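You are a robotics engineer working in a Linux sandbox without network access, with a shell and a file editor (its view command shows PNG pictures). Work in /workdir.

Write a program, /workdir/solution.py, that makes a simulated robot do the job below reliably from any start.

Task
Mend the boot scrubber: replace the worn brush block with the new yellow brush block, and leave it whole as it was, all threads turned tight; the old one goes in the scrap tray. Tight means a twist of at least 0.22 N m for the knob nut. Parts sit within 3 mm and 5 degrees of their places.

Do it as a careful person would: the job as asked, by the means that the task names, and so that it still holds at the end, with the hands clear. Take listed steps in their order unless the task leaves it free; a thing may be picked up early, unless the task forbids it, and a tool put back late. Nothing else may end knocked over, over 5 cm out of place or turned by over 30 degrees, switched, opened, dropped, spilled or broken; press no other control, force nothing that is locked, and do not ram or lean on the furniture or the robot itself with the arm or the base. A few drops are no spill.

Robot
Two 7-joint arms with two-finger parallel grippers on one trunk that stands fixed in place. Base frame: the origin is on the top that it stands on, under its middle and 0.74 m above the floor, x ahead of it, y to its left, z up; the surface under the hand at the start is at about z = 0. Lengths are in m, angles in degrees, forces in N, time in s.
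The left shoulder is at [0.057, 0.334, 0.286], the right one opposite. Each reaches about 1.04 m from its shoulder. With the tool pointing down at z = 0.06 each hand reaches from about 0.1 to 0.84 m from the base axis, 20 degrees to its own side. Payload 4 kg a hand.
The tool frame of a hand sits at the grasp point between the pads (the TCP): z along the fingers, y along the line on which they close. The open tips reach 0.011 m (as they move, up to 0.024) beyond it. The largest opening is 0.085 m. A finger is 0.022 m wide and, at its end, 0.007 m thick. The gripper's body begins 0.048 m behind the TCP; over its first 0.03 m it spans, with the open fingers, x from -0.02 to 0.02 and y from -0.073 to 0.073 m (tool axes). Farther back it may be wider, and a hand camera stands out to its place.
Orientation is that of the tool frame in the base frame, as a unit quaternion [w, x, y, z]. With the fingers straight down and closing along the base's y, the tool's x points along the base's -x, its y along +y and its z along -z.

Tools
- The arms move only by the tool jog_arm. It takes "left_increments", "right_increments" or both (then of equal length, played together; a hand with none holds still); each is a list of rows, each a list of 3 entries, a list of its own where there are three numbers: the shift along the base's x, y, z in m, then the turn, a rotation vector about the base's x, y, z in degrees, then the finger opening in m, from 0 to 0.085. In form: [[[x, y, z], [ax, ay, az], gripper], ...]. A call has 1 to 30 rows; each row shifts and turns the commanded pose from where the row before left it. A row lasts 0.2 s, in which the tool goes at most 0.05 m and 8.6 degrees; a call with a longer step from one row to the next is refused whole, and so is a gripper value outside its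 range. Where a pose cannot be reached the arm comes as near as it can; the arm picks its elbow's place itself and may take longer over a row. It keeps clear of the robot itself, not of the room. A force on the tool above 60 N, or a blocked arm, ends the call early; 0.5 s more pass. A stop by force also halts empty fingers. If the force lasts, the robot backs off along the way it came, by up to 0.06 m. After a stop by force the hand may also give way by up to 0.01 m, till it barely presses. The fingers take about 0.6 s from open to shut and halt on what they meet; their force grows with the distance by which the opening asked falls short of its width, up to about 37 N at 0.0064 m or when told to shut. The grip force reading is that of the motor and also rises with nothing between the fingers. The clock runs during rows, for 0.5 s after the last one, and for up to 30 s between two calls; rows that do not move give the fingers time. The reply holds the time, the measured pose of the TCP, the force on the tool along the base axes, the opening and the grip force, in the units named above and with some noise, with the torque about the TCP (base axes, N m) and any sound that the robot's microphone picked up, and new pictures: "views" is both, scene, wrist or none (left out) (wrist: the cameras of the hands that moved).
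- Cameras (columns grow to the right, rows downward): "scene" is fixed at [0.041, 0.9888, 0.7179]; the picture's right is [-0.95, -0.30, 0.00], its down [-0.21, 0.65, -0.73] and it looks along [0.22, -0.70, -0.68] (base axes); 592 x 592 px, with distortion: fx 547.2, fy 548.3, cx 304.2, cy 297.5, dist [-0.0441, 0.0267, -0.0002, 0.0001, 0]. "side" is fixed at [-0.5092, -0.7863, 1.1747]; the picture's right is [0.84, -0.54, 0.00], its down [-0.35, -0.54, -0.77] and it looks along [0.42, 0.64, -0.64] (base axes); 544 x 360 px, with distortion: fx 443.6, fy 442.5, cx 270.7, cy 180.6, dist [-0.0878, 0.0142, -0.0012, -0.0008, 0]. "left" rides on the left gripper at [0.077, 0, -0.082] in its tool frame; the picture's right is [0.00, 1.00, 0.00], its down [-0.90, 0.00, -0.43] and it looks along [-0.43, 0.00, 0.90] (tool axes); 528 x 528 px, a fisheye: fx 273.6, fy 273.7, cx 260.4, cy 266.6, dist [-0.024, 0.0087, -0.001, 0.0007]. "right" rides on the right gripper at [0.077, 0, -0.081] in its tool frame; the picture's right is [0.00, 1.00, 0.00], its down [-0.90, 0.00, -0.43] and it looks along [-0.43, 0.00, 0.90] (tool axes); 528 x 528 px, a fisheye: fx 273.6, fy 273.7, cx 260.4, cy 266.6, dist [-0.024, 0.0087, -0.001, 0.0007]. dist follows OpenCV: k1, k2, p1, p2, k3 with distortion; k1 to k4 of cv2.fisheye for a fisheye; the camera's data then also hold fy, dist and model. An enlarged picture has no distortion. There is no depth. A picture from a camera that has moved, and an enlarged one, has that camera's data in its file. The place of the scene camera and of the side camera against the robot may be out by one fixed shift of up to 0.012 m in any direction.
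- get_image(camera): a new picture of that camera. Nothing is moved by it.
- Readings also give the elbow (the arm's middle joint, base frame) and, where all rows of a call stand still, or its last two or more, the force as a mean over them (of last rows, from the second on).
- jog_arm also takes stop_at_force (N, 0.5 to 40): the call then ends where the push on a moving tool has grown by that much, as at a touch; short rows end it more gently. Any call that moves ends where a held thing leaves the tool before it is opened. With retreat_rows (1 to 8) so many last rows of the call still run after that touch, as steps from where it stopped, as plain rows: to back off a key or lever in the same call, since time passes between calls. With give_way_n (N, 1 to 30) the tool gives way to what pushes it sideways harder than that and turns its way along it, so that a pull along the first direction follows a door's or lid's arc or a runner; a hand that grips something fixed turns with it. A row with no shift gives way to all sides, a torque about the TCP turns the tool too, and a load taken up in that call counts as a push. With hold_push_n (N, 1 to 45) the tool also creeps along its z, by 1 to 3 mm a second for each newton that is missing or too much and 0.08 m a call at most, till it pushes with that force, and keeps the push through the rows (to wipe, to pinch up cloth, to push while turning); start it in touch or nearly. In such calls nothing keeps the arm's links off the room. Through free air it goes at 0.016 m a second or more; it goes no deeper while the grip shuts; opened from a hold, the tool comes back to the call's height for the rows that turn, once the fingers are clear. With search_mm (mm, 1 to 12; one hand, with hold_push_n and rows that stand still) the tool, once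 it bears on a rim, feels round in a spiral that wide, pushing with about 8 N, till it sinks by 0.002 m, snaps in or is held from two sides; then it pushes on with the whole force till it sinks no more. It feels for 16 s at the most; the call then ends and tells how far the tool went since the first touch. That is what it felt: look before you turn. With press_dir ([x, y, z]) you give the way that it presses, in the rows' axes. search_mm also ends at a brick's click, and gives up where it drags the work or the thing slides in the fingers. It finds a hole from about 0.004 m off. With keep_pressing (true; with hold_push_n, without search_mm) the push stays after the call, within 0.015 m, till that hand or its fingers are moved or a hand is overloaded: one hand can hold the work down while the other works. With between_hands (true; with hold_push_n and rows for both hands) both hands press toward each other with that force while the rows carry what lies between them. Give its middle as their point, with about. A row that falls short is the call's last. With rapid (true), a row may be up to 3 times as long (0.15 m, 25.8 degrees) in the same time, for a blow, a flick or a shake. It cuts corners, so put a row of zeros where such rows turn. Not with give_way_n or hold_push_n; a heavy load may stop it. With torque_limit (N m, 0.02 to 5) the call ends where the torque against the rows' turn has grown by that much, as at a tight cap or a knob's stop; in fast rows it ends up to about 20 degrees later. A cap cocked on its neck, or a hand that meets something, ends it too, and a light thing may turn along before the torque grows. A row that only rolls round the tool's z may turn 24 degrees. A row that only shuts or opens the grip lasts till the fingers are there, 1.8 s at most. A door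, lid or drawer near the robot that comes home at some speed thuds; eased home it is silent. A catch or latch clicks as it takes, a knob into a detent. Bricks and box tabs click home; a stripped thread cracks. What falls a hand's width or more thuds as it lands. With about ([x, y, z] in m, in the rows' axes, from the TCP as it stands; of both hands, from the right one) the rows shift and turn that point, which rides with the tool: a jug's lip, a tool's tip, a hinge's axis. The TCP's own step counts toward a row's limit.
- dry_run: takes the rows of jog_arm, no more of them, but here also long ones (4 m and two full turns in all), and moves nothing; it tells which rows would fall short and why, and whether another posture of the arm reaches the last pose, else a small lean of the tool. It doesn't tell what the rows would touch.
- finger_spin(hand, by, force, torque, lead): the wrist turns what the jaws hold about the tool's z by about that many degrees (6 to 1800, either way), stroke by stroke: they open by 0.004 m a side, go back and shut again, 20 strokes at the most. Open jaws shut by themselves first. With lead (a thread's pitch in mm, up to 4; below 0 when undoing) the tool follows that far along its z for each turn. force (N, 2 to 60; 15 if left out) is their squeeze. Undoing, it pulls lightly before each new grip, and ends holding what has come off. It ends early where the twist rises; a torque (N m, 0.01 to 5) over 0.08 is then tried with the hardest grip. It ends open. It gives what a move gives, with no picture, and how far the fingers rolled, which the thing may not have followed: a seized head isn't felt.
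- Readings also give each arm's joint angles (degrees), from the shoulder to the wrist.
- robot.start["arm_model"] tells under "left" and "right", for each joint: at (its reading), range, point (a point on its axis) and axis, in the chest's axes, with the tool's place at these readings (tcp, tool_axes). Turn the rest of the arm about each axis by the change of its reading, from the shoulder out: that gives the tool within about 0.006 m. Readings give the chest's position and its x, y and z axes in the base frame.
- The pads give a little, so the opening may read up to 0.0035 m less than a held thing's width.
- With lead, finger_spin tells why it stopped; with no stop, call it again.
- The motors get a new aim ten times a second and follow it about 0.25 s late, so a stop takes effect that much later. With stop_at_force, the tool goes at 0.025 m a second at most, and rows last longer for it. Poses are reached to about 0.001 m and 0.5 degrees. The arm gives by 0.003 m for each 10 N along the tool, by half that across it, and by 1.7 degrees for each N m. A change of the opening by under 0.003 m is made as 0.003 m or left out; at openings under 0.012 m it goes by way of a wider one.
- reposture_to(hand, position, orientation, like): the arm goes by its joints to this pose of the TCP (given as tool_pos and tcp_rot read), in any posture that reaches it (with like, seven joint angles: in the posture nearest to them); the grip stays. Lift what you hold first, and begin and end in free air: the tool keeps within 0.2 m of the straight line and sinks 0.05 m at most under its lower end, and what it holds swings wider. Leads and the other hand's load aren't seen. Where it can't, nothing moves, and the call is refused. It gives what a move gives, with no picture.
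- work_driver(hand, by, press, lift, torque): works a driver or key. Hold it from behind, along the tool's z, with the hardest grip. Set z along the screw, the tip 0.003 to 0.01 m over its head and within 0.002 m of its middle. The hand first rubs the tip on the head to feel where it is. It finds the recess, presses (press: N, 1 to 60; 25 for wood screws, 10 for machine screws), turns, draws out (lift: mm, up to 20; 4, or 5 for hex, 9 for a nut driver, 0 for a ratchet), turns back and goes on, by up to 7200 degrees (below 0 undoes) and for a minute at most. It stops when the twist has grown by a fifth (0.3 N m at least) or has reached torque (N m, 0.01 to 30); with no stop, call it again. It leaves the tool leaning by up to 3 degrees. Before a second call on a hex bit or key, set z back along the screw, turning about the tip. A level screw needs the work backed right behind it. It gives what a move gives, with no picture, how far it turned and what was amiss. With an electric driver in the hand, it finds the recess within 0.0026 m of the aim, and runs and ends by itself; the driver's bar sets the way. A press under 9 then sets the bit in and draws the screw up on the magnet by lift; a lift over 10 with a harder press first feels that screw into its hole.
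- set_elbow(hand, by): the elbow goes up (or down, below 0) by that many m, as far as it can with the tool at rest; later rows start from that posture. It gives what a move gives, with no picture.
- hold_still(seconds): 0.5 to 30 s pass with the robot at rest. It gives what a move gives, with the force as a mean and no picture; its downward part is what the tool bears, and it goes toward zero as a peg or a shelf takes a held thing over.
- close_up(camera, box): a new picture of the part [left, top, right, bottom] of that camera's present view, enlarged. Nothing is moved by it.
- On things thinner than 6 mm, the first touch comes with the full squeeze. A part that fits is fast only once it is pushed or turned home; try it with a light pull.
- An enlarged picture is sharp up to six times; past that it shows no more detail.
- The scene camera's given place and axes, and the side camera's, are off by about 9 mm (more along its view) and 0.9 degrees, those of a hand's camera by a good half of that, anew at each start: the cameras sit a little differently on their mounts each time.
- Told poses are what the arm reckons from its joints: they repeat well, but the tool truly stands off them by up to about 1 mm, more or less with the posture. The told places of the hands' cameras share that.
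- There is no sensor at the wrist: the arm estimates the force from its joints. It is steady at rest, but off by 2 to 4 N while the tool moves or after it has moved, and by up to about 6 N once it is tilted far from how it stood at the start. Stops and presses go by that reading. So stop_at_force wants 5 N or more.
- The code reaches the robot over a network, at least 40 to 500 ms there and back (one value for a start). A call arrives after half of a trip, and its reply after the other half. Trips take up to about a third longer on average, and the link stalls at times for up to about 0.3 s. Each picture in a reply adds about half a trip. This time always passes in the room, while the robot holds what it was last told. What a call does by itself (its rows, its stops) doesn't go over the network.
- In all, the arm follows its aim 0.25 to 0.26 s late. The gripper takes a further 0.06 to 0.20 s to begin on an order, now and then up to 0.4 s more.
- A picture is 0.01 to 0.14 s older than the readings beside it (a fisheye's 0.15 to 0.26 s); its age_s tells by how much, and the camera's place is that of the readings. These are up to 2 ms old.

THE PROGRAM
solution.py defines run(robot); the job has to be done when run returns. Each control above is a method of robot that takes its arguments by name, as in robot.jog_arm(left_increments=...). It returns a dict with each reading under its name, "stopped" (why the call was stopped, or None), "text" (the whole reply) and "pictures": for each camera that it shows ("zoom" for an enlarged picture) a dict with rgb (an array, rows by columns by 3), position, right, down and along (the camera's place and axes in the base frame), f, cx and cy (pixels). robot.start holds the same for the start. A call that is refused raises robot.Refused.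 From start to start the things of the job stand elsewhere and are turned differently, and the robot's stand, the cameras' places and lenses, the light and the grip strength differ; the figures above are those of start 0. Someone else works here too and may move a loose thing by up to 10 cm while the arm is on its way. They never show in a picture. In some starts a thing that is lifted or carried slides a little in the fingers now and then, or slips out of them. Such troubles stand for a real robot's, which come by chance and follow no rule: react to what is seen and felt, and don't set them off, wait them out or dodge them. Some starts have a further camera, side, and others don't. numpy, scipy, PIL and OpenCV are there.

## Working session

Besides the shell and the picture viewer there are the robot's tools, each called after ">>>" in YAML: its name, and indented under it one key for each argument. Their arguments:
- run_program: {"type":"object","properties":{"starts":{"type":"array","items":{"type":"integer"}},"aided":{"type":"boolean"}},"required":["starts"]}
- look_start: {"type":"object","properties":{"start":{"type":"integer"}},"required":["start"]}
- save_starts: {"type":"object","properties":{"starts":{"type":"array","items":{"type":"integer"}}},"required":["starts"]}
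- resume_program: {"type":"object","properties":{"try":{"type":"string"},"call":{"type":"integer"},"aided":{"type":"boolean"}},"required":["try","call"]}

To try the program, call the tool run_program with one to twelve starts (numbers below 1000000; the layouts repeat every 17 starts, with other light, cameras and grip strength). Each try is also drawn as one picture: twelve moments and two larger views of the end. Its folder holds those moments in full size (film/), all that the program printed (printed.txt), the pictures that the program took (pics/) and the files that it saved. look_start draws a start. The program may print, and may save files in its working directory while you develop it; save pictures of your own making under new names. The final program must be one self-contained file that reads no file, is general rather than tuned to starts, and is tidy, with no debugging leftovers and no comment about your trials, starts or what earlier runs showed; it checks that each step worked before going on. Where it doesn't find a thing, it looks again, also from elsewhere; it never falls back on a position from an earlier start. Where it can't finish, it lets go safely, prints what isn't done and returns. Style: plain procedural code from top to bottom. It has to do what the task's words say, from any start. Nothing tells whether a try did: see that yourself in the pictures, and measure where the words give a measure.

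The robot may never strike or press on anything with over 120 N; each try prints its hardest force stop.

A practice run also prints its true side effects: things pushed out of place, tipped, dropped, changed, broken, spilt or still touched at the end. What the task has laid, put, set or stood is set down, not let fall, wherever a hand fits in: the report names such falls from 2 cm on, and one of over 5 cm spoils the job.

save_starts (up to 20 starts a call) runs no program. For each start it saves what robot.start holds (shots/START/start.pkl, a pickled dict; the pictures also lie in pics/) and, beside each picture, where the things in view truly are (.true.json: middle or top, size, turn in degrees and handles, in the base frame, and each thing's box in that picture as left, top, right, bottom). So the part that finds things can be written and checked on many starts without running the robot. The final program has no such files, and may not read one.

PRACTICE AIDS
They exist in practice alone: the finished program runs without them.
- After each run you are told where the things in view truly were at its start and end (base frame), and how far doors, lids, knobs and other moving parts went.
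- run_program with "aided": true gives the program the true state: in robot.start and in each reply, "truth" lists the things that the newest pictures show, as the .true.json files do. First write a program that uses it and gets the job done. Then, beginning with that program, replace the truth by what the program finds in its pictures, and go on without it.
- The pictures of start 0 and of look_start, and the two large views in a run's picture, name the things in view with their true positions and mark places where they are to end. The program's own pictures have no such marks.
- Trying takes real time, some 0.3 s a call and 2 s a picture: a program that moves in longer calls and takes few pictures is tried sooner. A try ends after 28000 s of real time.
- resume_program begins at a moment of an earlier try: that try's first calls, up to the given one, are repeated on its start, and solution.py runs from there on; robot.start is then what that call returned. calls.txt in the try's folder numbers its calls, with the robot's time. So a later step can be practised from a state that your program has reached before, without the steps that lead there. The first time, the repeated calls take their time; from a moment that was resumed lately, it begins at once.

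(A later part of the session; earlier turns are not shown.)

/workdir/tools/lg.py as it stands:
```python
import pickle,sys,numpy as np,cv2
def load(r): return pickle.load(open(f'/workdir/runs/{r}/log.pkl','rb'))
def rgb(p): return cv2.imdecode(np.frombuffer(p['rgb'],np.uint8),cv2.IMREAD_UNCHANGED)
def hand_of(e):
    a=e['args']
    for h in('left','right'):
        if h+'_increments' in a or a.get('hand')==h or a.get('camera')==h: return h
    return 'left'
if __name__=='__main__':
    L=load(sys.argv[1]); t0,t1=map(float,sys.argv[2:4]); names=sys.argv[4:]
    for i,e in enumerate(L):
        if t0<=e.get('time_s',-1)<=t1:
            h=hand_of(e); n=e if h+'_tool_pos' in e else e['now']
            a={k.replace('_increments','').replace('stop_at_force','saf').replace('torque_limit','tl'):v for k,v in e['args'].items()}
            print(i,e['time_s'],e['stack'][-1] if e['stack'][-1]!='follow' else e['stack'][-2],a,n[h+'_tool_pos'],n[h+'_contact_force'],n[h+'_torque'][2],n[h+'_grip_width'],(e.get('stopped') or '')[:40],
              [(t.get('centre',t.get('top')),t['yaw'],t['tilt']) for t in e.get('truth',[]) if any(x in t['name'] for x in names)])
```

```bash
cd /workdir && for s in 22 24 25 30; do echo == $s; cat runs/007_start$s/out.txt | cut -c1-130 | grep -v '^right_\|^chest\|^left' | awk '/take frame/{n++} n>=2 || /MOVED|TROUBLE|stopped|tilt [1-9]/{print}' ; done
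```

```text
== 22
MOVED first nut after 0.002 tilt 0 187.8
MOVED second nut after 0.0022 tilt 0 332.0
  descent stopped new block 0.0038547587989430643 [0.5, -1.3, 0.2]
take frame left [0.4, 2.21, 0.0] 0.0 True 435.1
  held gripped frame [ 1.9  0.7 -0.3] tilt 0 w 0.0081 464.0
  lift True [2.9, -1.4, -2.4]
  held lifted frame [ 1.6  0.9 -0.4] tilt 0 w 0.0081 466.4
  held hover frame [1.6 0.2 0.3] tilt 0 w 0.0081 470.1
  held near frame [ 1.9  0.6 -0.2] tilt 0 w 0.0081 472.1
  put frame left 0.015 [0.6, -2.7, -0.7] 473.6
  held down frame [ 2.3  0.3 -0.1] tilt 0 w 0.0081 473.6
do up second nut left 0 -147.35410813914274 62.64589186085725 477.5
  held gripped second nut [0.6 0.9 0.9] tilt 0 w 0.0331 487.1
  held hover second nut [0.6 1.3 1.2] tilt 0 w 0.0331 491.5
  on stud -0.0014 [2.2, -1.2, 0.5]
  held down second nut [0.6 1.3 0.9] tilt 0 w 0.0331 494.3
  stroke 210 0.03 [(0.016, 84), (0.052, -87)]
  stroke 420 -0.17 [(0.016, 84), (0.051, 63)]
  stroke 2476 -0.32 [(0.016, 84), (0.044, -16)]
    0.26 [84, -18]
    0.29 [84, -21]
    0.26 [84, -23]
    0.31 [84, -26]
    0.23 [84, -29]
    0.45 [84, -32]
    0.31 [84, -34]
    0.36 [84, -36]
   released -0.14
do up first nut right 0 -67.56721543786466 142.43278456213534 633.9
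  held gripped first nut [-0.4 -0.2 -0.4] tilt 0 w 0.0331 667.7
  held hover first nut [-0.3  0.4 -0.1] tilt 0 w 0.0331 672.1
  on stud 0.0017 [1.6, -1.5, 1.6]
  held down first nut [-0.2 -0.4 -0.2] tilt 0 w 0.0331 674.8
  stroke 210 -0.18 [(0.054, -59), (0.044, -37)]
  stroke 420 -0.13 [(0.054, -87), (0.044, -37)]
  stroke 2182 0.0 [(0.054, -40), (0.044, -36)]
    0.09 [-43, -36]
    0.12 [-46, -36]
    -0.21 [-49, -36]
    -0.07 [-52, -36]
    -0.3 [-55, -36]
    -0.06 [-58, -36]
    -0.3 [-61, -36]
    -0.19 [-64, -36]
   released -0.21
== 24
  held hover first nut [ 1.   0.5 -2.6] tilt 1 w 0.0328 193.6
take frame left [0.38, -57.63, -0.0] -0.0 True 470.4
  held gripped frame [-0.3 -0.3  0.3] tilt 0 w 0.008 495.0
  lift True [-1.0, 0.3, -1.6]
  held lifted frame [-0.3 -0.7  0.1] tilt 0 w 0.008 498.5
  held hover frame [0.4 0.1 0.8] tilt 0 w 0.008 508.8
  held near frame [-0.1 -0.2  0.3] tilt 0 w 0.008 510.8
  put frame left -0.0002 [1.4, 0.4, -1.5] 513.8
  held down frame [-0.6 -0.7  0.2] tilt 0 w 0.008 513.8
do up second nut left 0 -108.68825402917795 56.311745970822045 518.8
  held gripped second nut [-0.3  0.7  0.5] tilt 0 w 0.0328 528.9
  held hover second nut [ 0.5 -0.3  0.7] tilt 0 w 0.0324 534.0
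  on stud -0.0008 [1.2, -0.8, 1.6]
  held down second nut [0.4 0.6 0.3] tilt 0 w 0.0324 536.8
  stroke 165 0.14 [(0.016, -25), (0.052, -25)]
  stroke 330 0.09 [(0.016, -25), (0.051, -11)]
  stroke 2402 0.2 [(0.016, -25), (0.044, 78)]
    0.03 [-25, 76]
    0.01 [-25, 72]
    -0.02 [-25, 69]
    0.03 [-25, 66]
    -0.03 [-25, 64]
    0.05 [-25, 61]
    0.24 [-25, 58]
    0.19 [-25, 55]
   released 0.13
do up first nut left 0 -167.71653861264093 42.28346138735907 693.5
  held gripped first nut [-0.6 -0.3  0.1] tilt 0 w 0.0328 709.1
  held hover first nut [-0.3 -0.3  0.1] tilt 0 w 0.0328 713.7
  on stud 0.0012 [0.2, -0.3, 2.6]
  held down first nut [ 0.3 -0.4  0.3] tilt 0 w 0.0328 716.8
  stroke 210 0.24 [(0.052, -56), (0.044, 55)]
  stroke 420 0.18 [(0.051, -86), (0.044, 55)]
  stroke 1338 -0.25 [(0.048, 81), (0.044, 55)]
  stroke 1361 0.02 [(0.048, 57), (0.044, 55)]
  stroke 1385 -0.21 [(0.048, 44), (0.044, 55)]
  stroke 1389 -0.32 [(0.048, 35), (0.044, 55)]
  stroke 1394 -0.25 [(0.048, 33), (0.044, 55)]
  stroke 1404 -0.36 [(0.048, 28), (0.044, 55)]
  stroke 1425 -0.18 [(0.048, 17), (0.044, 55)]
  stroke 1440 -0.23 [(0.048, -3), (0.044, 55)]
  stroke 1442 -0.51 [(0.048, 6), (0.044, 55)]
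  stroke 1447 -0.49 [(0.048, 3), (0.044, 55)]
  stroke 1455 -0.4 [(0.048, 0), (0.044, 55)]
  stroke 1465 -0.44 [(0.048, -3), (0.044, 55)]
  stroke 1468 -0.55 [(0.048, 5), (0.044, 55)]
  stroke 1473 -0.45 [(0.048, 3), (0.044, 55)]
  stroke 1479 -0.49 [(0.048, 2), (0.044, 55)]
  stroke 1488 -0.5 [(0.048, -2), (0.044, 55)]
  stroke 1500 -0.15 [(0.048, -4), (0.044, 55)]
    0.51 [-5, 55]
    0.21 [-8, 55]
    0.42 [-11, 55]
    0.57 [-13, 55]
    0.5 [-16, 55]
    0.57 [-19, 55]
    0.52 [-22, 55]
    0.57 [-25, 55]
   released 0.03
== 25
  descent stopped second nut 0.002120057061369987 [1.5, -1.6, 0.5]
  held lifted second nut [-0.5 -0.3 -6.3] tilt 1 w 0.0324 390.5
  held hover second nut [-0.4  0.5 -5.4] tilt 1 w 0.0324 393.8
  held down second nut [-0.2 -0.6 -6.4] tilt 1 w 0.0324 396.9
MOVED frame high 0.0015 tilt 0 406.4
  descent stopped frame 0.006546422412635061 [1.3, -1.7, 0.0]
  held hover new block [-7.8 -0.2 -3. ] tilt 2 w 0.05 553.3
  held near new block [-8.2 -0.2 -3.1] tilt 2 w 0.05 556.4
  held down new block [-7.4  0.3 -2.7] tilt 2 w 0.05 558.9
MOVED new block after 0.0073 tilt 3 564.0
take frame left [0.4, -75.11, -0.0] -0.0 True 564.0
  held gripped frame [-2.1  0.5  0.5] tilt 0 w 0.0079 579.3
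  lift True [2.8, -1.4, -2.3]
  held lifted frame [-1.2 -0.3  0.4] tilt 0 w 0.0079 582.7
  held hover frame [-1.4  0.2  0.9] tilt 0 w 0.0079 589.5
  held near frame [-1.6  1.1  1.1] tilt 0 w 0.0079 592.0
  put frame left 0.0109 [0.3, -0.2, -2.9] 594.5
  held down frame [-1.3 -0.3  1.1] tilt 2 w 0.0079 594.5
MOVED frame after 0.0015 tilt 3 599.8
do up second nut left 0 -177.81918541115834 32.18081458884167 599.8
  held gripped second nut [-1.9 -0.7 -0.2] tilt 0 w 0.0328 612.5
  held hover second nut [-1.7 -0.1 -0.4] tilt 0 w 0.0328 616.7
  on stud 0.0 [2.0, -1.5, 2.2]
  held down second nut [-1.1 -1.  -0.5] tilt 0 w 0.0328 620.0
  stroke 210 -0.07 [(0.016, -39), (0.052, -82)]
  stroke 420 -0.01 [(0.016, -39), (0.051, 68)]
  stroke 2295 0.02 [(0.016, -39), (0.044, -13)]
    0.27 [-39, -15]
    0.36 [-39, -18]
    0.22 [-39, -21]
    0.28 [-39, -24]
    0.31 [-39, -27]
    0.45 [-39, -30]
    0.47 [-39, -33]
    0.38 [-39, -36]
   released 0.02
do up first nut right 0 -28.344251277455086 166.6557487225449 761.6
  held gripped first nut [-1.5 -0.9  1.5] tilt 0 w 0.0331 801.5
  held hover first nut [ 8.4 -1.4 -5.2] tilt 54 w 0.0331 806.2
  on stud 0.0153 [-0.3, -1.2, -1.8]
  held down first nut [ 8.4 -1.8 -5.8] tilt 56 w 0.0331 808.4
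  stroke 195 -0.01 [(0.06, -15), (0.044, -36)]
  stroke 390 -0.01 [(0.016, -23), (0.044, -36)]
  stroke 8106 0.05 [(0.016, -23), (0.044, -36)]
    0.03 [-23, -36]
    -0.06 [-23, -36]
    0.0 [-23, -36]
    0.02 [-23, -36]
    -0.04 [-23, -36]
    0.11 [-23, -36]
    0.11 [-23, -36]
    -0.01 [-23, -36]
   released -0.01
== 30
  descent stopped worn block 0.0025296387221939443 [-1.6, -0.7, 0.1]
MOVED new block low 0.0571 tilt 0 426.9
  descent stopped new block 0.0022547587989430636 [-1.5, -1.2, 1.0]
take frame left [0.48, 63.68, -0.0] 0.0 True 454.6
  held gripped frame [ 1.5 -0.5  0.9] tilt 0 w 0.0081 464.9
  lift True [0.0, -0.7, -3.5]
  held lifted frame [ 1.1 -0.3  0.6] tilt 0 w 0.0081 467.3
  held hover frame [ 1.3 -0.6  1.2] tilt 0 w 0.0081 471.4
  held near frame [ 1.6 -0.6  1. ] tilt 0 w 0.0081 473.3
  put frame left -0.0009 [-0.2, -1.0, -0.8] 476.0
  held down frame [ 1.4 -0.7  0.9] tilt 0 w 0.0081 476.0
do up second nut right 0 -38.1598639305773 171.8401360694227 480.1
  held gripped second nut [1.9 0.  0.2] tilt 0 w 0.0329 509.1
  held hover second nut [ 2.1 -0.3 -0.1] tilt 0 w 0.0329 512.4
  on stud -0.0005 [0.2, -0.9, -0.9]
  held down second nut [ 1.7 -0.6 -0. ] tilt 0 w 0.0329 515.3
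  stroke 210 0.01 [(0.016, -48), (0.052, -46)]
  stroke 420 -0.07 [(0.016, -48), (0.051, -76)]
  stroke 2455 -0.05 [(0.016, -48), (0.044, 49)]
    0.27 [-48, 47]
    0.25 [-48, 44]
    0.28 [-48, 41]
    0.09 [-48, 38]
    0.16 [-48, 35]
    0.09 [-48, 33]
    0.24 [-48, 30]
    0.24 [-48, 28]
   released 0.01
do up first nut left 0 -126.55986204948195 83.44013795051805 654.8
  held gripped first nut [-0.1  0.2  0.9] tilt 0 w 0.0326 689.9
  held hover first nut [-0.4  0.1  0.6] tilt 0 w 0.0326 693.2
  on stud 0.0006 [-0.4, -1.8, 1.9]
  held down first nut [-0.9  0.7  0.9] tilt 0 w 0.0326 695.8
  stroke 210 -0.02 [(0.054, -40), (0.044, 28)]
  stroke 420 0.02 [(0.054, -70), (0.044, 28)]
   released -0.05
```

```bash
cd /workdir && python3 - <<'EOF'
import sys; sys.path.insert(0,'/workdir/tools')
from lg import *
for r,t0,t1 in (('007_start30',595,660),('007_start24',650,700)):
  L=load(r); print(r); 
  for i,e in enumerate(L):
    if t0<=e.get('time_s',-1)<=t1 and 'truth' in e and e['call']=='jog_arm':
        h=hand_of(e)
        f=[(t['centre'],t['yaw'],t['tilt']) for t in e['truth'] if 'frame' in t['name']]
        b=[(t['centre'][:2],t['yaw']) for t in e['truth'] if 'base' in t['name']]
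        n=[(t['centre'][2],t['yaw']) for t in e['truth'] if 'nut' in t['name'] and t['centre'][2]>0.03]
        print(i,e['stack'][-1][:4],list(e['args'].values())[0],e[h+'_tool_pos'][2],e[h+'_contact_force'],e[h+'_torque'][2],e[h+'_grip_width'],'S' if e['stopped'] else '',*f,*n)
EOF
tail -n 12 runs/007_start30/printed.txt | cut -c1-300
```

```text
007_start30
294 foll 11 0.0634 [3.3, -0.6, 0.6] 0.11 0.0329  ([0.403, 0.169, 0.048], 169.0, 0) (0.046, -118.0)
295 set_ 1 0.0635 [2.0, 0.4, 1.0] 0.07 0.0459  ([0.403, 0.169, 0.048], 169.0, 0) (0.046, -118.0)
296 foll 11 0.0636 [-0.5, 0.5, -0.3] 0.03 0.0459  ([0.403, 0.169, 0.048], 169.0, 0) (0.046, -118.0)
297 set_ 1 0.0632 [-0.9, -2.2, 1.0] 0.06 0.0329  ([0.403, 0.169, 0.048], 169.0, 0) (0.046, -118.0)
298 foll 30 0.0624 [3.0, -1.7, -1.1] -0.04 0.0329  ([0.403, 0.169, 0.048], 169.0, 0) (0.045, 92.0)
299 foll 12 0.0622 [3.0, -0.4, 0.5] 0.03 0.0329  ([0.403, 0.169, 0.048], 169.0, 0) (0.045, 32.0)
300 set_ 1 0.0635 [0.6, -0.1, -1.4] -0.05 0.0459  ([0.403, 0.169, 0.048], 169.0, 0) (0.045, 32.0)
301 foll 11 0.0626 [2.6, 0.0, -0.9] 0.02 0.0459  ([0.403, 0.169, 0.048], 169.0, 0) (0.045, 32.0)
302 set_ 1 0.0634 [1.7, -1.2, 0.6] -0.05 0.0329  ([0.403, 0.169, 0.048], 169.0, 0) (0.045, 32.0)
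303 foll 30 0.063 [4.0, -1.8, 0.9] 0.02 0.0329  ([0.403, 0.169, 0.05], 170.0, 1) (0.045, -117.0)
304 foll 12 0.0628 [2.8, -2.4, 0.6] 0.02 0.0326  ([0.403, 0.169, 0.051], 170.0, 2) (0.044, -177.0)
305 set_ 1 0.0634 [0.5, -0.1, 0.6] 0.11 0.0459  ([0.403, 0.169, 0.051], 170.0, 2) (0.044, -177.0)
306 foll 11 0.0634 [2.0, 0.6, -0.1] 0.01 0.0459  ([0.403, 0.169, 0.051], 170.0, 2) (0.044, -177.0)
307 set_ 1 0.0633 [0.5, -1.6, 1.4] 0.0 0.0329  ([0.403, 0.169, 0.051], 170.0, 2) (0.044, -177.0)
308 foll 30 0.0626 [0.7, 1.6, -0.2] -0.05 0.0326 S ([0.402, 0.169, 0.052], 170.0, 3) (0.044, 38.0)
309 foll 1 0.0626 [0.1, 2.1, -0.4] 0.27 0.0326  ([0.402, 0.169, 0.052], 170.0, 2) (0.044, 36.0)
310 foll 1 0.0626 [0.8, -0.6, 0.0] 0.25 0.0326  ([0.402, 0.169, 0.052], 170.0, 2) (0.044, 33.0)
311 foll 1 0.0626 [1.6, 0.9, 1.3] 0.28 0.0326  ([0.402, 0.169, 0.052], 170.0, 2) (0.044, 30.0)
312 foll 1 0.0626 [1.8, 1.0, 1.4] 0.09 0.0326  ([0.402, 0.169, 0.052], 170.0, 2) (0.044, 27.0)
313 foll 1 0.0626 [1.5, 3.3, 0.3] 0.16 0.0326  ([0.402, 0.169, 0.052], 170.0, 2) (0.044, 24.0)
314 foll 1 0.0626 [2.6, 2.1, -0.3] 0.09 0.0326  ([0.402, 0.169, 0.052], 170.0, 2) (0.044, 22.0)
315 foll 1 0.0626 [2.3, 1.5, -0.8] 0.24 0.0326  ([0.402, 0.169, 0.052], 169.0, 2) (0.044, 19.0)
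316 foll 1 0.0626 [0.3, 0.2, -0.8] 0.24 0.0326  ([0.402, 0.169, 0.051], 169.0, 2) (0.044, 17.0)
317 set_ 1 0.0626 [0.1, 0.1, -1.1] 0.01 0.0459  ([0.402, 0.169, 0.051], 169.0, 2) (0.044, 17.0)
319 foll 4 0.1132 [1.0, 0.9, -1.7] 0.01 0.0459  ([0.402, 0.169, 0.051], 169.0, 2) (0.044, 17.0)
007_start24
317 foll 30 0.063 [2.5, -1.1, 0.3] 0.11 0.0324  ([0.192, -0.091, 0.048], -101.0, 0) (0.045, 69.0)
318 foll 3 0.063 [3.5, -0.7, 1.0] -0.07 0.0324  ([0.192, -0.091, 0.048], -101.0, 0) (0.045, 54.0)
319 set_ 1 0.0635 [1.2, 0.8, 0.2] -0.02 0.046  ([0.192, -0.091, 0.048], -101.0, 0) (0.045, 54.0)
320 foll 9 0.0633 [0.3, 0.1, -0.5] -0.01 0.046  ([0.192, -0.091, 0.048], -101.0, 0) (0.045, 54.0)
321 set_ 1 0.0636 [2.2, -1.6, -0.5] 0.22 0.0332  ([0.192, -0.091, 0.048], -101.0, 0) (0.045, 53.0)
322 foll 30 0.0633 [3.0, 3.1, 1.2] -0.01 0.0332  ([0.191, -0.092, 0.05], -101.0, 2) (0.044, -97.0)
323 foll 3 0.0632 [4.2, -0.3, 0.8] 0.02 0.0332  ([0.191, -0.092, 0.051], -101.0, 2) (0.044, -111.0)
324 set_ 1 0.0631 [-0.4, 0.0, 0.7] -0.09 0.0464  ([0.191, -0.092, 0.051], -101.0, 2) (0.044, -112.0)
325 foll 9 0.0636 [0.3, 0.7, 0.2] 0.09 0.0464  ([0.191, -0.092, 0.051], -101.0, 2) (0.044, -112.0)
326 set_ 1 0.0637 [2.2, -2.1, 0.0] -0.13 0.0324  ([0.191, -0.092, 0.051], -101.0, 2) (0.044, -112.0)
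327 foll 30 0.0634 [2.4, 0.4, 0.8] 0.2 0.0324 S ([0.192, -0.092, 0.052], -100.0, 3) (0.044, 157.0)
328 foll 1 0.0634 [-0.4, 0.9, 0.4] 0.03 0.0324  ([0.192, -0.092, 0.052], -100.0, 3) (0.044, 155.0)
329 foll 1 0.0634 [0.5, 0.6, 0.2] 0.01 0.0324  ([0.192, -0.092, 0.052], -100.0, 3) (0.044, 151.0)
330 foll 1 0.0634 [0.5, 0.6, 0.1] -0.02 0.0324  ([0.192, -0.092, 0.052], -100.0, 3) (0.044, 148.0)
331 foll 1 0.0634 [0.1, 0.3, -0.2] 0.03 0.0324  ([0.192, -0.092, 0.052], -100.0, 3) (0.044, 145.0)
332 foll 1 0.0634 [-0.2, -0.5, -0.1] -0.03 0.0324  ([0.192, -0.092, 0.052], -100.0, 3) (0.044, 143.0)
333 foll 1 0.0634 [-0.7, -1.2, -0.2] 0.05 0.0324  ([0.192, -0.092, 0.052], -100.0, 3) (0.044, 140.0)
334 foll 1 0.0634 [0.4, -0.9, 0.7] 0.24 0.0324  ([0.192, -0.092, 0.052], -100.0, 3) (0.044, 137.0)
335 foll 1 0.0634 [-0.4, 0.2, 0.4] 0.19 0.0324  ([0.192, -0.092, 0.052], -100.0, 3) (0.044, 134.0)
336 set_ 1 0.0633 [0.0, 0.4, 0.4] 0.13 0.046  ([0.192, -0.092, 0.052], -100.0, 3) (0.044, 134.0)
338 foll 4 0.1134 [0.6, 0.2, -0.7] -0.02 0.046  ([0.192, -0.092, 0.052], -100.0, 3) (0.044, 134.0)
first nut [-0.9  0.7  0.9] tilt 0 w 0.0326 695.8
  stroke 210 -0.02 [(0.054, -40), (0.044, 28)]
  stroke 420 0.02 [(0.054, -70), (0.044, 28)]
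   released -0.05
```

```bash
cd /workdir && cat > tools/pics.py <<'EOF'
# pics.py out ncols crop(l,t,r,b or -) scale run:label[#k] ...
import sys; sys.path.insert(0,'/workdir/tools')
from lg import *
out,nc,crop,sc=sys.argv[1],int(sys.argv[2]),sys.argv[3],float(sys.argv[4]); ims=[]; C={}
for a in sys.argv[5:]:
    r,l=a.split(':'); k=None
    if '#' in l: l,k=l.split('#')
    L=C.setdefault(r,None) or load(r); C[r]=L
    es=[L[int(l)]] if l.isdigit() else [e for e in L if 'pics' in e and e['label']==l]
    for e in (es if k is None else [es[int(k)]]):
        im=rgb(list(e['pics'].values())[0])[...,::-1].copy()
        if crop!='-': l_,t,r_,b=map(int,crop.split(',')); im=im[t:b,l_:r_]
        im=cv2.resize(im,None,fx=sc,fy=sc,interpolation=cv2.INTER_CUBIC)
        cv2.putText(im,r[-2:]+' '+e['label'],(3,12),0,0.42,(0,255,255),1); ims.append(im)
while len(ims)%nc: ims.append(np.zeros_like(ims[0]))
cv2.imwrite(out,np.vstack([np.hstack(ims[i:i+nc]) for i in range(0,len(ims),nc)]))
EOF
python3 tools/pics.py view/a.png 3 100,130,430,430 1.3 "007_start25:held gripped first nut" "007_start25:held hover first nut#1" "007_start25:held down first nut#1" "007_start18:held gripped second nut" "007_start18:held hover second nut#1" "007_start18:held down second nut#1" "007_start25:held lifted new block" "007_start25:held hover new block" "007_start25:held down new block"
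```

```text
(no output)
```

View /workdir/view/a.png

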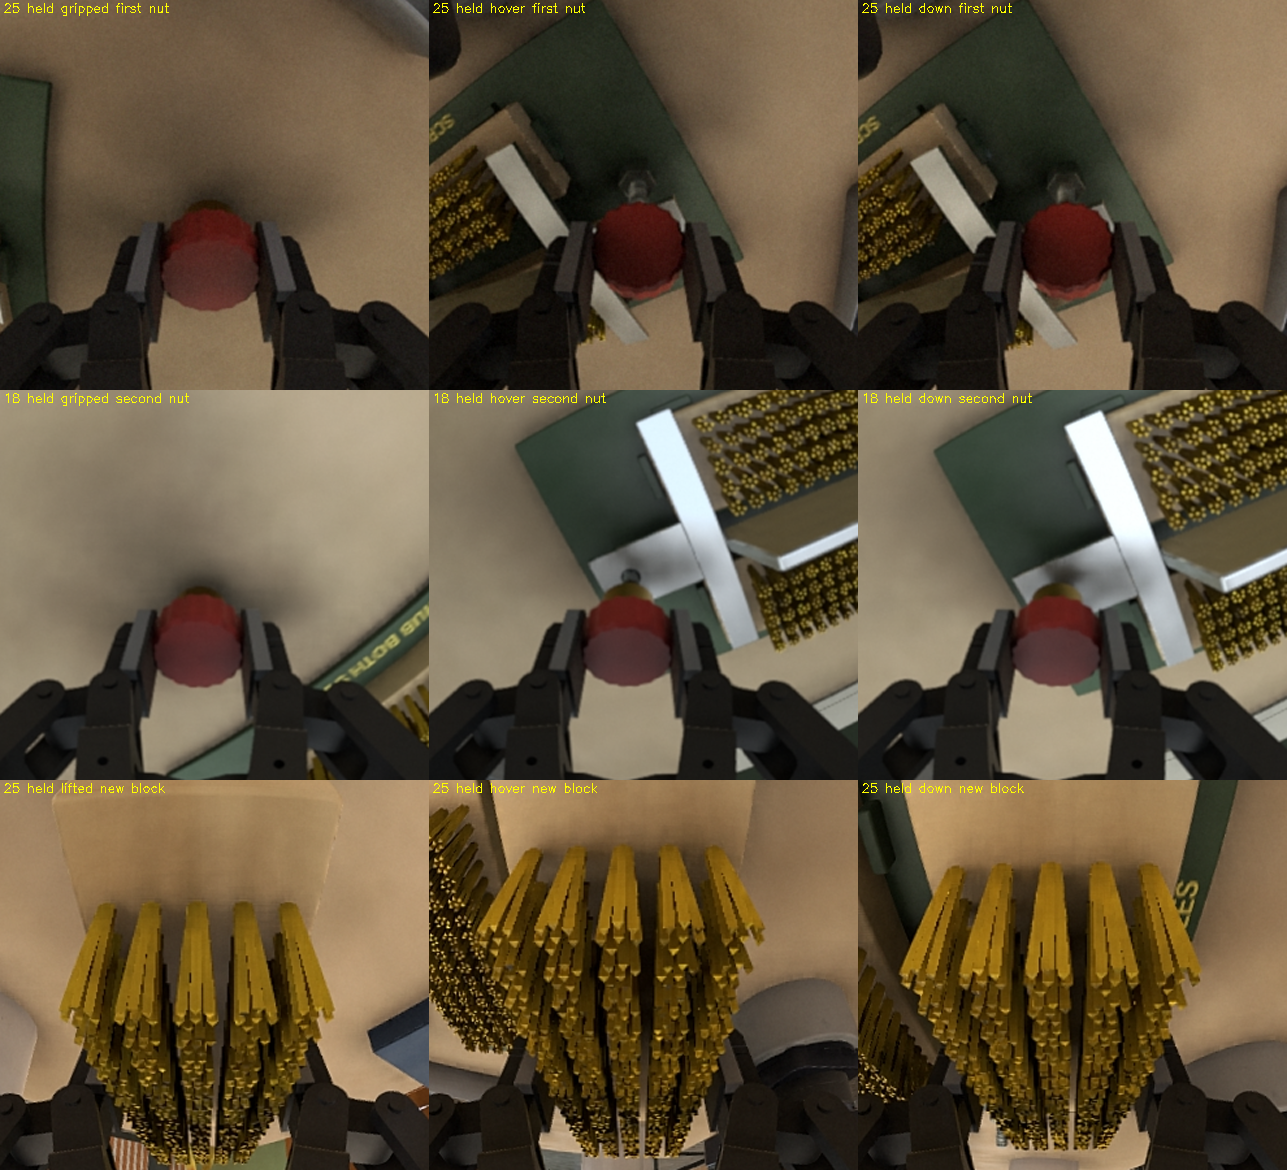

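```bash
cd /workdir && python3 tools/pics.py view/a.png 4 0,0,528,430 0.75 $(for s in 18 22 24 30; do echo "007_start$s:high@frame#1"; done | tr '\n' ' ' | sed 's/@/\xc2\xa0/g') 2>/dev/null; sed -i "s/r,l=a.split(':')/r,l=a.replace('@',' ').split(':')/" tools/pics.py; python3 tools/pics.py view/a.png 4 0,0,528,430 0.75 $(for l in high@frame#1 held@near@frame#0 held@near@new@block#0 after@worn@block#0; do for s in 18 22 24 30; do echo "007_start$s:$l"; done; done)
```

```text
(no output)
```

View /workdir/view/a.png

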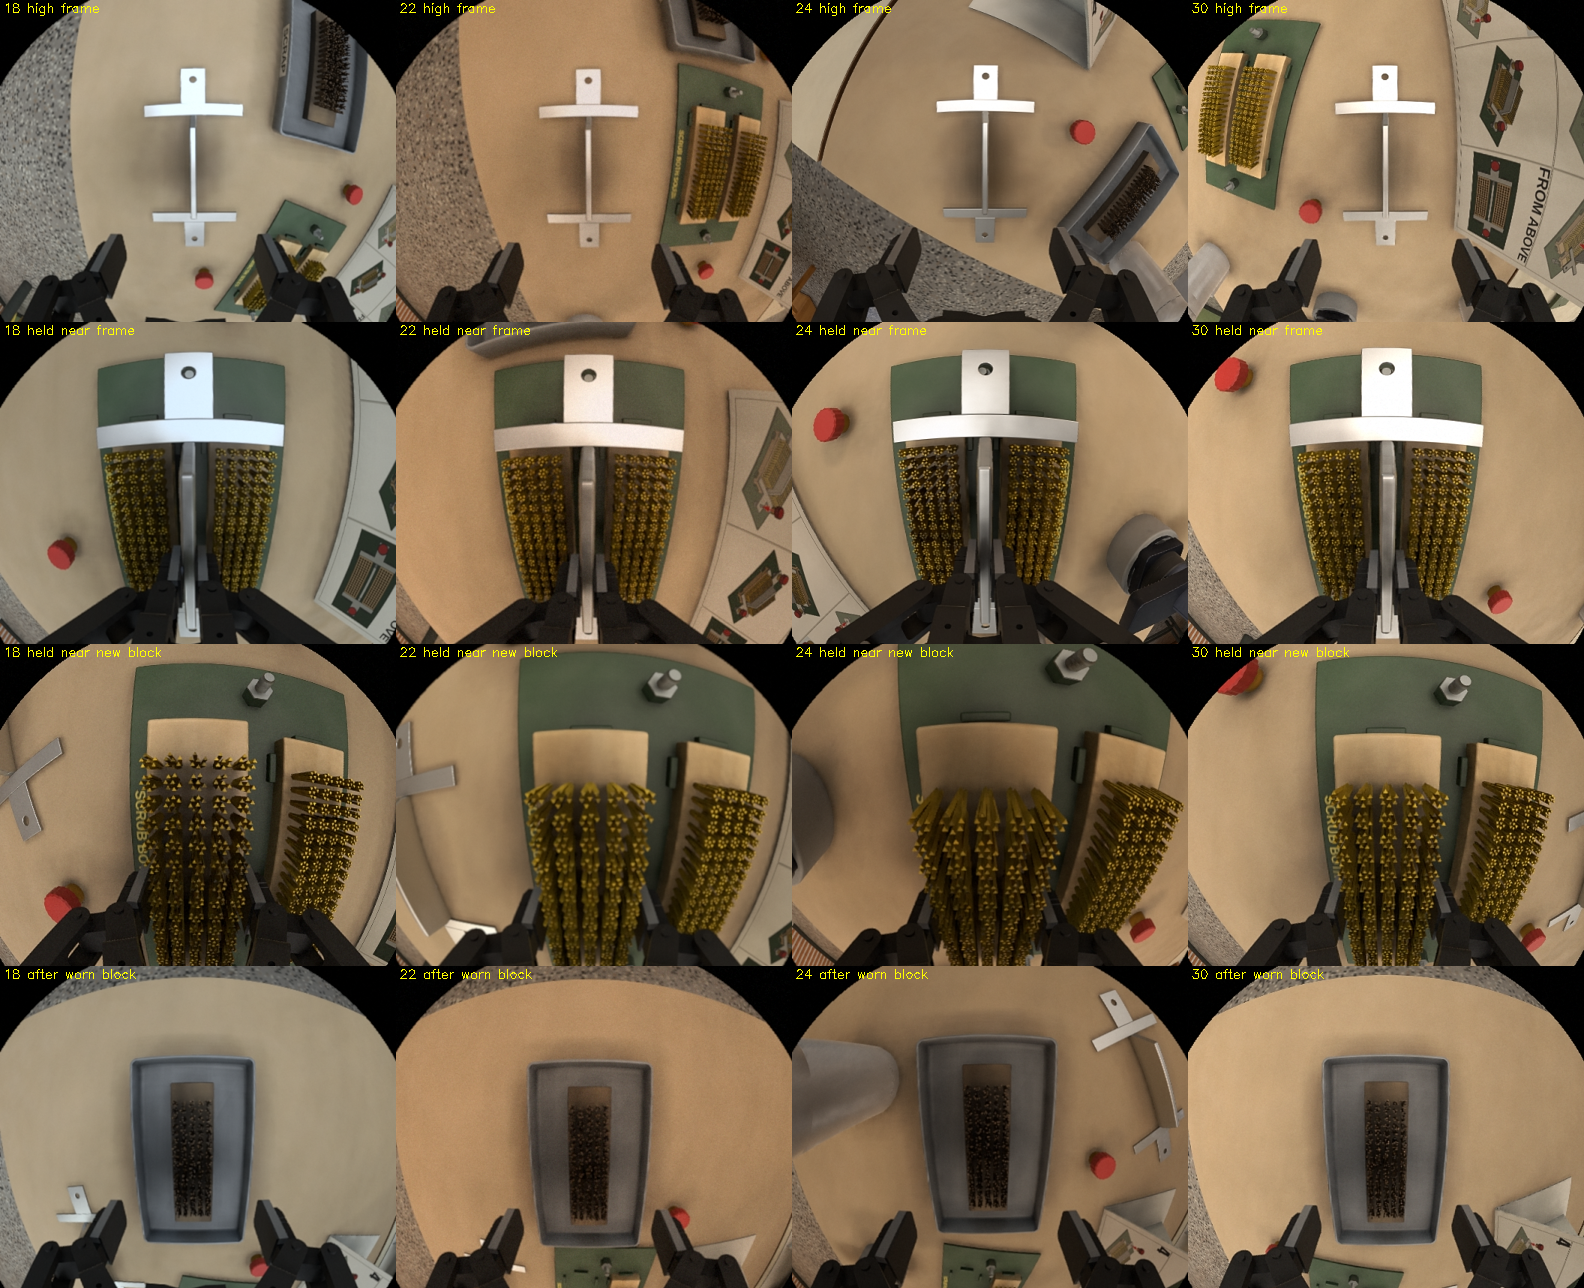

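```bash
cd /workdir && python3 - <<'EOF'
import sys; sys.path.insert(0,'/workdir/tools')
from lg import *
from scipy.spatial.transform import Rotation as R
np.set_printoptions(suppress=True,precision=2,linewidth=160)
for r in ('007_start30','007_start24','007_start18'):
  L=load(r)
  e=[e for e in L if 'pics' in e][0]
  if r[-2:]=='30': print([k for k in e], {k:v for k,v in list(e['pics'].values())[0].items() if k!='rgb'})
  for h in('left','right'):
    D=[]
    for e in L:
      if 'pics' in e and h in e['pics']:
        p=e['pics'][h]; n=e['now']; w,x,y,z=n[h+'_tcp_rot']; Rt=R.from_quat([x,y,z,w]).as_matrix()
        Rc=np.array([p['right'],p['down'],p['along']]).T
        D.append([*(Rt.T@(np.array(p['position'])-n[h+'_tool_pos'])*1000),*R.from_matrix(Rt.T@Rc).as_rotvec(degrees=True)])
    D=np.array(D); print(r,h,len(D),D.mean(0),D.std(0))
EOF
cat start0/pics/000_left.json; python3 -c "
import pickle; s=pickle.load(open('/workdir/shots/3/start.pkl','rb')); print(s.keys()); print({k:v for k,v in s['pictures']['left'].items() if k!='rgb'})"
```

```text
['stopped', 'taken', 'truth', 'call', 'label', 'args', 'stack', 'extra', 'now', 'things', 'held', 'aim', 'fitted', 'mount', 'pics'] {'position': array([0.17, 0.72, 0.45]), 'right': array([ 0.97, -0.26,  0.  ]), 'down': array([-0.24, -0.87,  0.43]), 'along': array([-0.11, -0.42, -0.9 ]), 'f': 273.6, 'cx': 260.4, 'cy': 266.6, 'fy': 273.7, 'dist': array([-0.02,  0.01, -0.  ,  0.  ]), 'model': 'fisheye', 'age_s': 0.22}
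007_start30 left 45 [ 78.45   0.11 -82.19 -20.03 -20.    88.35] [0.24 0.25 0.54 0.06 0.09 0.05]
007_start30 right 26 [ 75.83   0.4  -82.98 -19.96 -20.01  88.34] [0.21 0.16 0.34 0.08 0.06 0.05]
007_start24 left 49 [ 78.56   0.05 -82.29 -20.02 -19.98  88.39] [0.23 0.28 0.25 0.07 0.07 0.06]
007_start24 right 20 [ 75.81   0.39 -83.01 -19.98 -20.02  88.36] [0.22 0.23 0.26 0.05 0.08 0.05]
007_start18 left 53 [ 78.51   0.07 -82.25 -20.04 -20.    88.36] [0.34 0.33 0.28 0.07 0.09 0.07]
007_start18 right 12 [ 75.82   0.27 -83.01 -19.99 -20.04  88.35] [0.24 0.3  0.3  0.07 0.08 0.05]
{"position": [0.3507, 0.6505, 0.3376], "right": [0.0012, 1.0, 0.0007], "down": [0.902, -0.0013, 0.4318], "along": [0.4318, 0.0, -0.902], "f": 273.6, "cx": 260.4, "cy": 266.6, "fy": 273.7, "dist": [-0.024, 0.0087, -0.001, 0.0007], "model": "fisheye", "age_s": 0.185}dict_keys(['stopped', 'text', 'time_s', 'left_tool_pos', 'left_tcp_rot', 'left_contact_force', 'left_torque', 'left_grip_width', 'left_grip_force', 'left_joint angles', 'left_elbow', 'right_tool_pos', 'right_tcp_rot', 'right_contact_force', 'right_torque', 'right_grip_width', 'right_grip_force', 'right_joint angles', 'right_elbow', 'chest position', 'chest axes', 'pictures', 'arm_model'])
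{'position': array([0.3796, 0.5925, 0.3575]), 'right': array([-7.e-04,  1.e+00,  3.e-04]), 'down': array([9.031e-01, 5.000e-04, 4.294e-01]), 'along': array([ 4.294e-01,  6.000e-04, -9.031e-01]), 'f': 273.6, 'cx': 260.4, 'cy': 266.6, 'fy': 273.7, 'dist': array([-0.024 ,  0.0087, -0.001 ,  0.0007]), 'model': 'fisheye', 'age_s': 0.21}
```

```bash
cd /workdir && python3 - <<'EOF'
import sys; sys.path.insert(0,'/workdir/tools')
from lg import *
from scipy import ndimage
np.set_printoptions(suppress=True,precision=2,linewidth=170)
for s in (17,18,22,24,25,28,30,32):
  L=load(f'007_start{s}')
  for h in('left','right'):
    D=[]
    for e in L:
      if 'pics' in e and h in e['pics']:
        raw=rgb(e['pics'][h]).astype(np.float32)
        im=cv2.GaussianBlur(raw,(0,0),1.2)+4
        l=np.log(im); a=l[...,0]-l[...,1]; b=l[...,2]-l[...,1]
        ok=(im[...,1]>60)&(a>0.02)&(b<-0.15)
        H,xe,ye=np.histogram2d(a[ok],b[ok],bins=[np.arange(0,0.5,0.005),np.arange(-0.6,0,0.005)])
        H=ndimage.gaussian_filter(H,2); i,j=np.unravel_index(H.argmax(),H.shape)
        t=ok&(abs(a-xe[i])<0.03)&(abs(b-ye[j])<0.04)
        D.append([xe[i],ye[j],np.median(im[...,1][t]),t.mean(),np.median(abs(raw+4-im)[...,1][t])*1.5])
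    D=np.array(D); print(s,h,len(D),'a',np.percentile(D[:,0],[0,50,100]),'b',np.percentile(D[:,1],[0,50,100]),'G',np.percentile(D[:,2],[0,50,100]).round(),'share',np.percentile(D[:,3],[0,50]),'noise',D[:,4].mean().round(1))
EOF
```

```text
17 left 14 a [0.17 0.18 0.18] b [-0.26 -0.25 -0.24] G [142. 158. 169.] share [0.28 0.35] noise 1.8
17 right 19 a [0.13 0.17 0.18] b [-0.26 -0.25 -0.16] G [109. 145. 159.] share [0.28 0.37] noise 1.6
18 left 53 a [0.08 0.09 0.09] b [-0.19 -0.18 -0.17] G [131. 154. 183.] share [0.13 0.39] noise 0.6
18 right 12 a [0.09 0.17 0.17] b [-0.26 -0.26 -0.18] G [130. 140. 159.] share [0.23 0.35] noise 1.5
22 left 42 a [0.17 0.24 0.24] b [-0.34 -0.34 -0.21] G [118. 134. 154.] share [0.25 0.36] noise 1.7
22 right 27 a [0.1  0.18 0.18] b [-0.3  -0.29 -0.21] G [119. 131. 194.] share [0.23 0.32] noise 0.7
24 left 49 a [0.17 0.17 0.18] b [-0.28 -0.27 -0.26] G [120. 147. 172.] share [0.12 0.36] noise 0.7
24 right 20 a [0.22 0.22 0.24] b [-0.34 -0.32 -0.32] G [109. 123. 142.] share [0.14 0.32] noise 0.9
25 left 42 a [0.17 0.18 0.21] b [-0.31 -0.27 -0.26] G [121. 143. 156.] share [0.15 0.4 ] noise 1.0
25 right 27 a [0.16 0.17 0.18] b [-0.3  -0.27 -0.26] G [108. 130. 146.] share [0.18 0.36] noise 1.6
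28 left 28 a [0.16 0.17 0.18] b [-0.31 -0.3  -0.28] G [ 96. 139. 155.] share [0.04 0.31] noise 1.3
28 right 11 a [0.12 0.18 0.18] b [-0.29 -0.28 -0.16] G [103. 138. 159.] share [0.27 0.36] noise 1.1
30 left 45 a [0.11 0.18 0.18] b [-0.28 -0.28 -0.16] G [108. 153. 171.] share [0.17 0.41] noise 1.2
30 right 26 a [0.11 0.21 0.21] b [-0.28 -0.28 -0.19] G [ 94. 108. 155.] share [0.22 0.4 ] noise 0.7
32 left 4 a [0.18 0.18 0.18] b [-0.3  -0.3  -0.29] G [142. 145. 149.] share [0.31 0.35] noise 0.8
32 right 16 a [0.12 0.18 0.18] b [-0.29 -0.29 -0.17] G [102. 138. 154.] share [0.27 0.4 ] noise 1.9
```

```bash
cd /workdir && python3 tools/pics.py view/a.png 4 0,0,528,450 0.7 007_start22:survey 007_start28:survey
```

```text
(no output)
```

View /workdir/view/a.png

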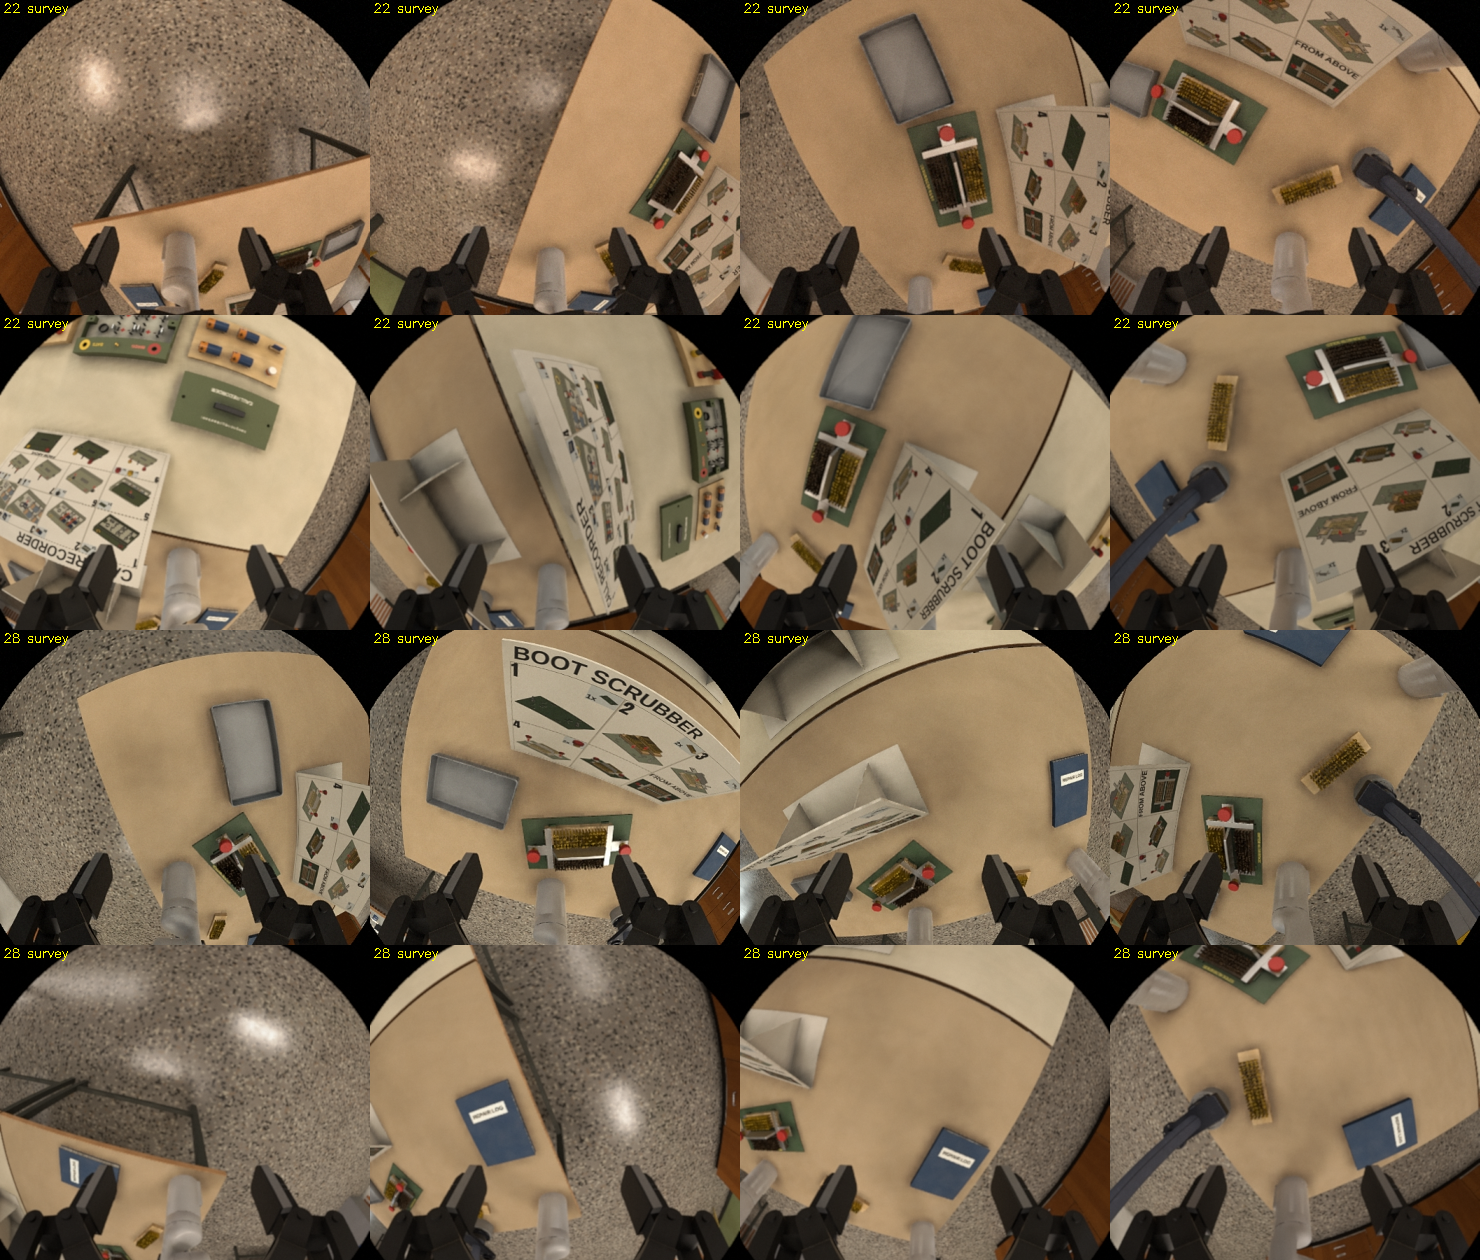

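```bash
cd /workdir && cat > /tmp/col.py <<'EOF'
import sys; sys.path.insert(0,'/workdir/tools')
from lg import *
from scipy import ndimage
tiles=[]
for s,h,a0,b0 in ((18,'left',.087,-.18),(22,'left',.24,-.34),(24,'right',.22,-.32),(30,'left',.18,-.28)):
  L=load(f'007_start{s}'); A=[]
  for e in L:
      if 'pics' in e and h in e['pics'] and e['label']!='survey':
        im=cv2.GaussianBlur(rgb(e['pics'][h]).astype(np.float32),(0,0),1.0)+4
        l=np.log(im); a=l[...,0]-l[...,1]-a0; b=l[...,2]-l[...,1]-b0
        t=(abs(a)<.03)&(abs(b)<.04)&(im[...,1]>60); g=l[...,1]-np.median(l[...,1][t])
        yy,xx=np.mgrid[:528,:528]; ok=np.hypot(xx-260,yy-266)<280
        A.append(np.stack([a,b,g],-1)[ok][::2])
  A=np.vstack(A); col=[]
  for i,j,rx,ry in ((0,1,(-.7,1.1),(-1.3,.9)),(1,2,(-1.3,.9),(-2.8,.9))):
    H=np.histogram2d(A[:,j],A[:,i],bins=[np.linspace(*ry,371),np.linspace(*rx,371)])[0][::-1]
    im=cv2.applyColorMap((np.log1p(H)/np.log1p(H).max()*255).astype(np.uint8),cv2.COLORMAP_TURBO)
    for v in np.arange(-3,1.2,.2 if i==0 else .4):
        x=int((v-rx[0])/(rx[1]-rx[0])*370); y=370-int((v-ry[0])/(ry[1]-ry[0])*370)
        if 0<=x<370: im[::4,x]=255; cv2.putText(im,'%.1f'%v,(x-12,366),0,.33,(255,255,255))
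        if 0<=y<370: im[y,::4]=255; cv2.putText(im,'%.1f'%v,(0,y),0,.33,(255,255,255))
    col.append(im)
  tiles.append(np.vstack(col))
cv2.imwrite('/workdir/view/a.png',np.hstack(tiles))
EOF
python3 /tmp/col.py
```

```text
(no output)
```

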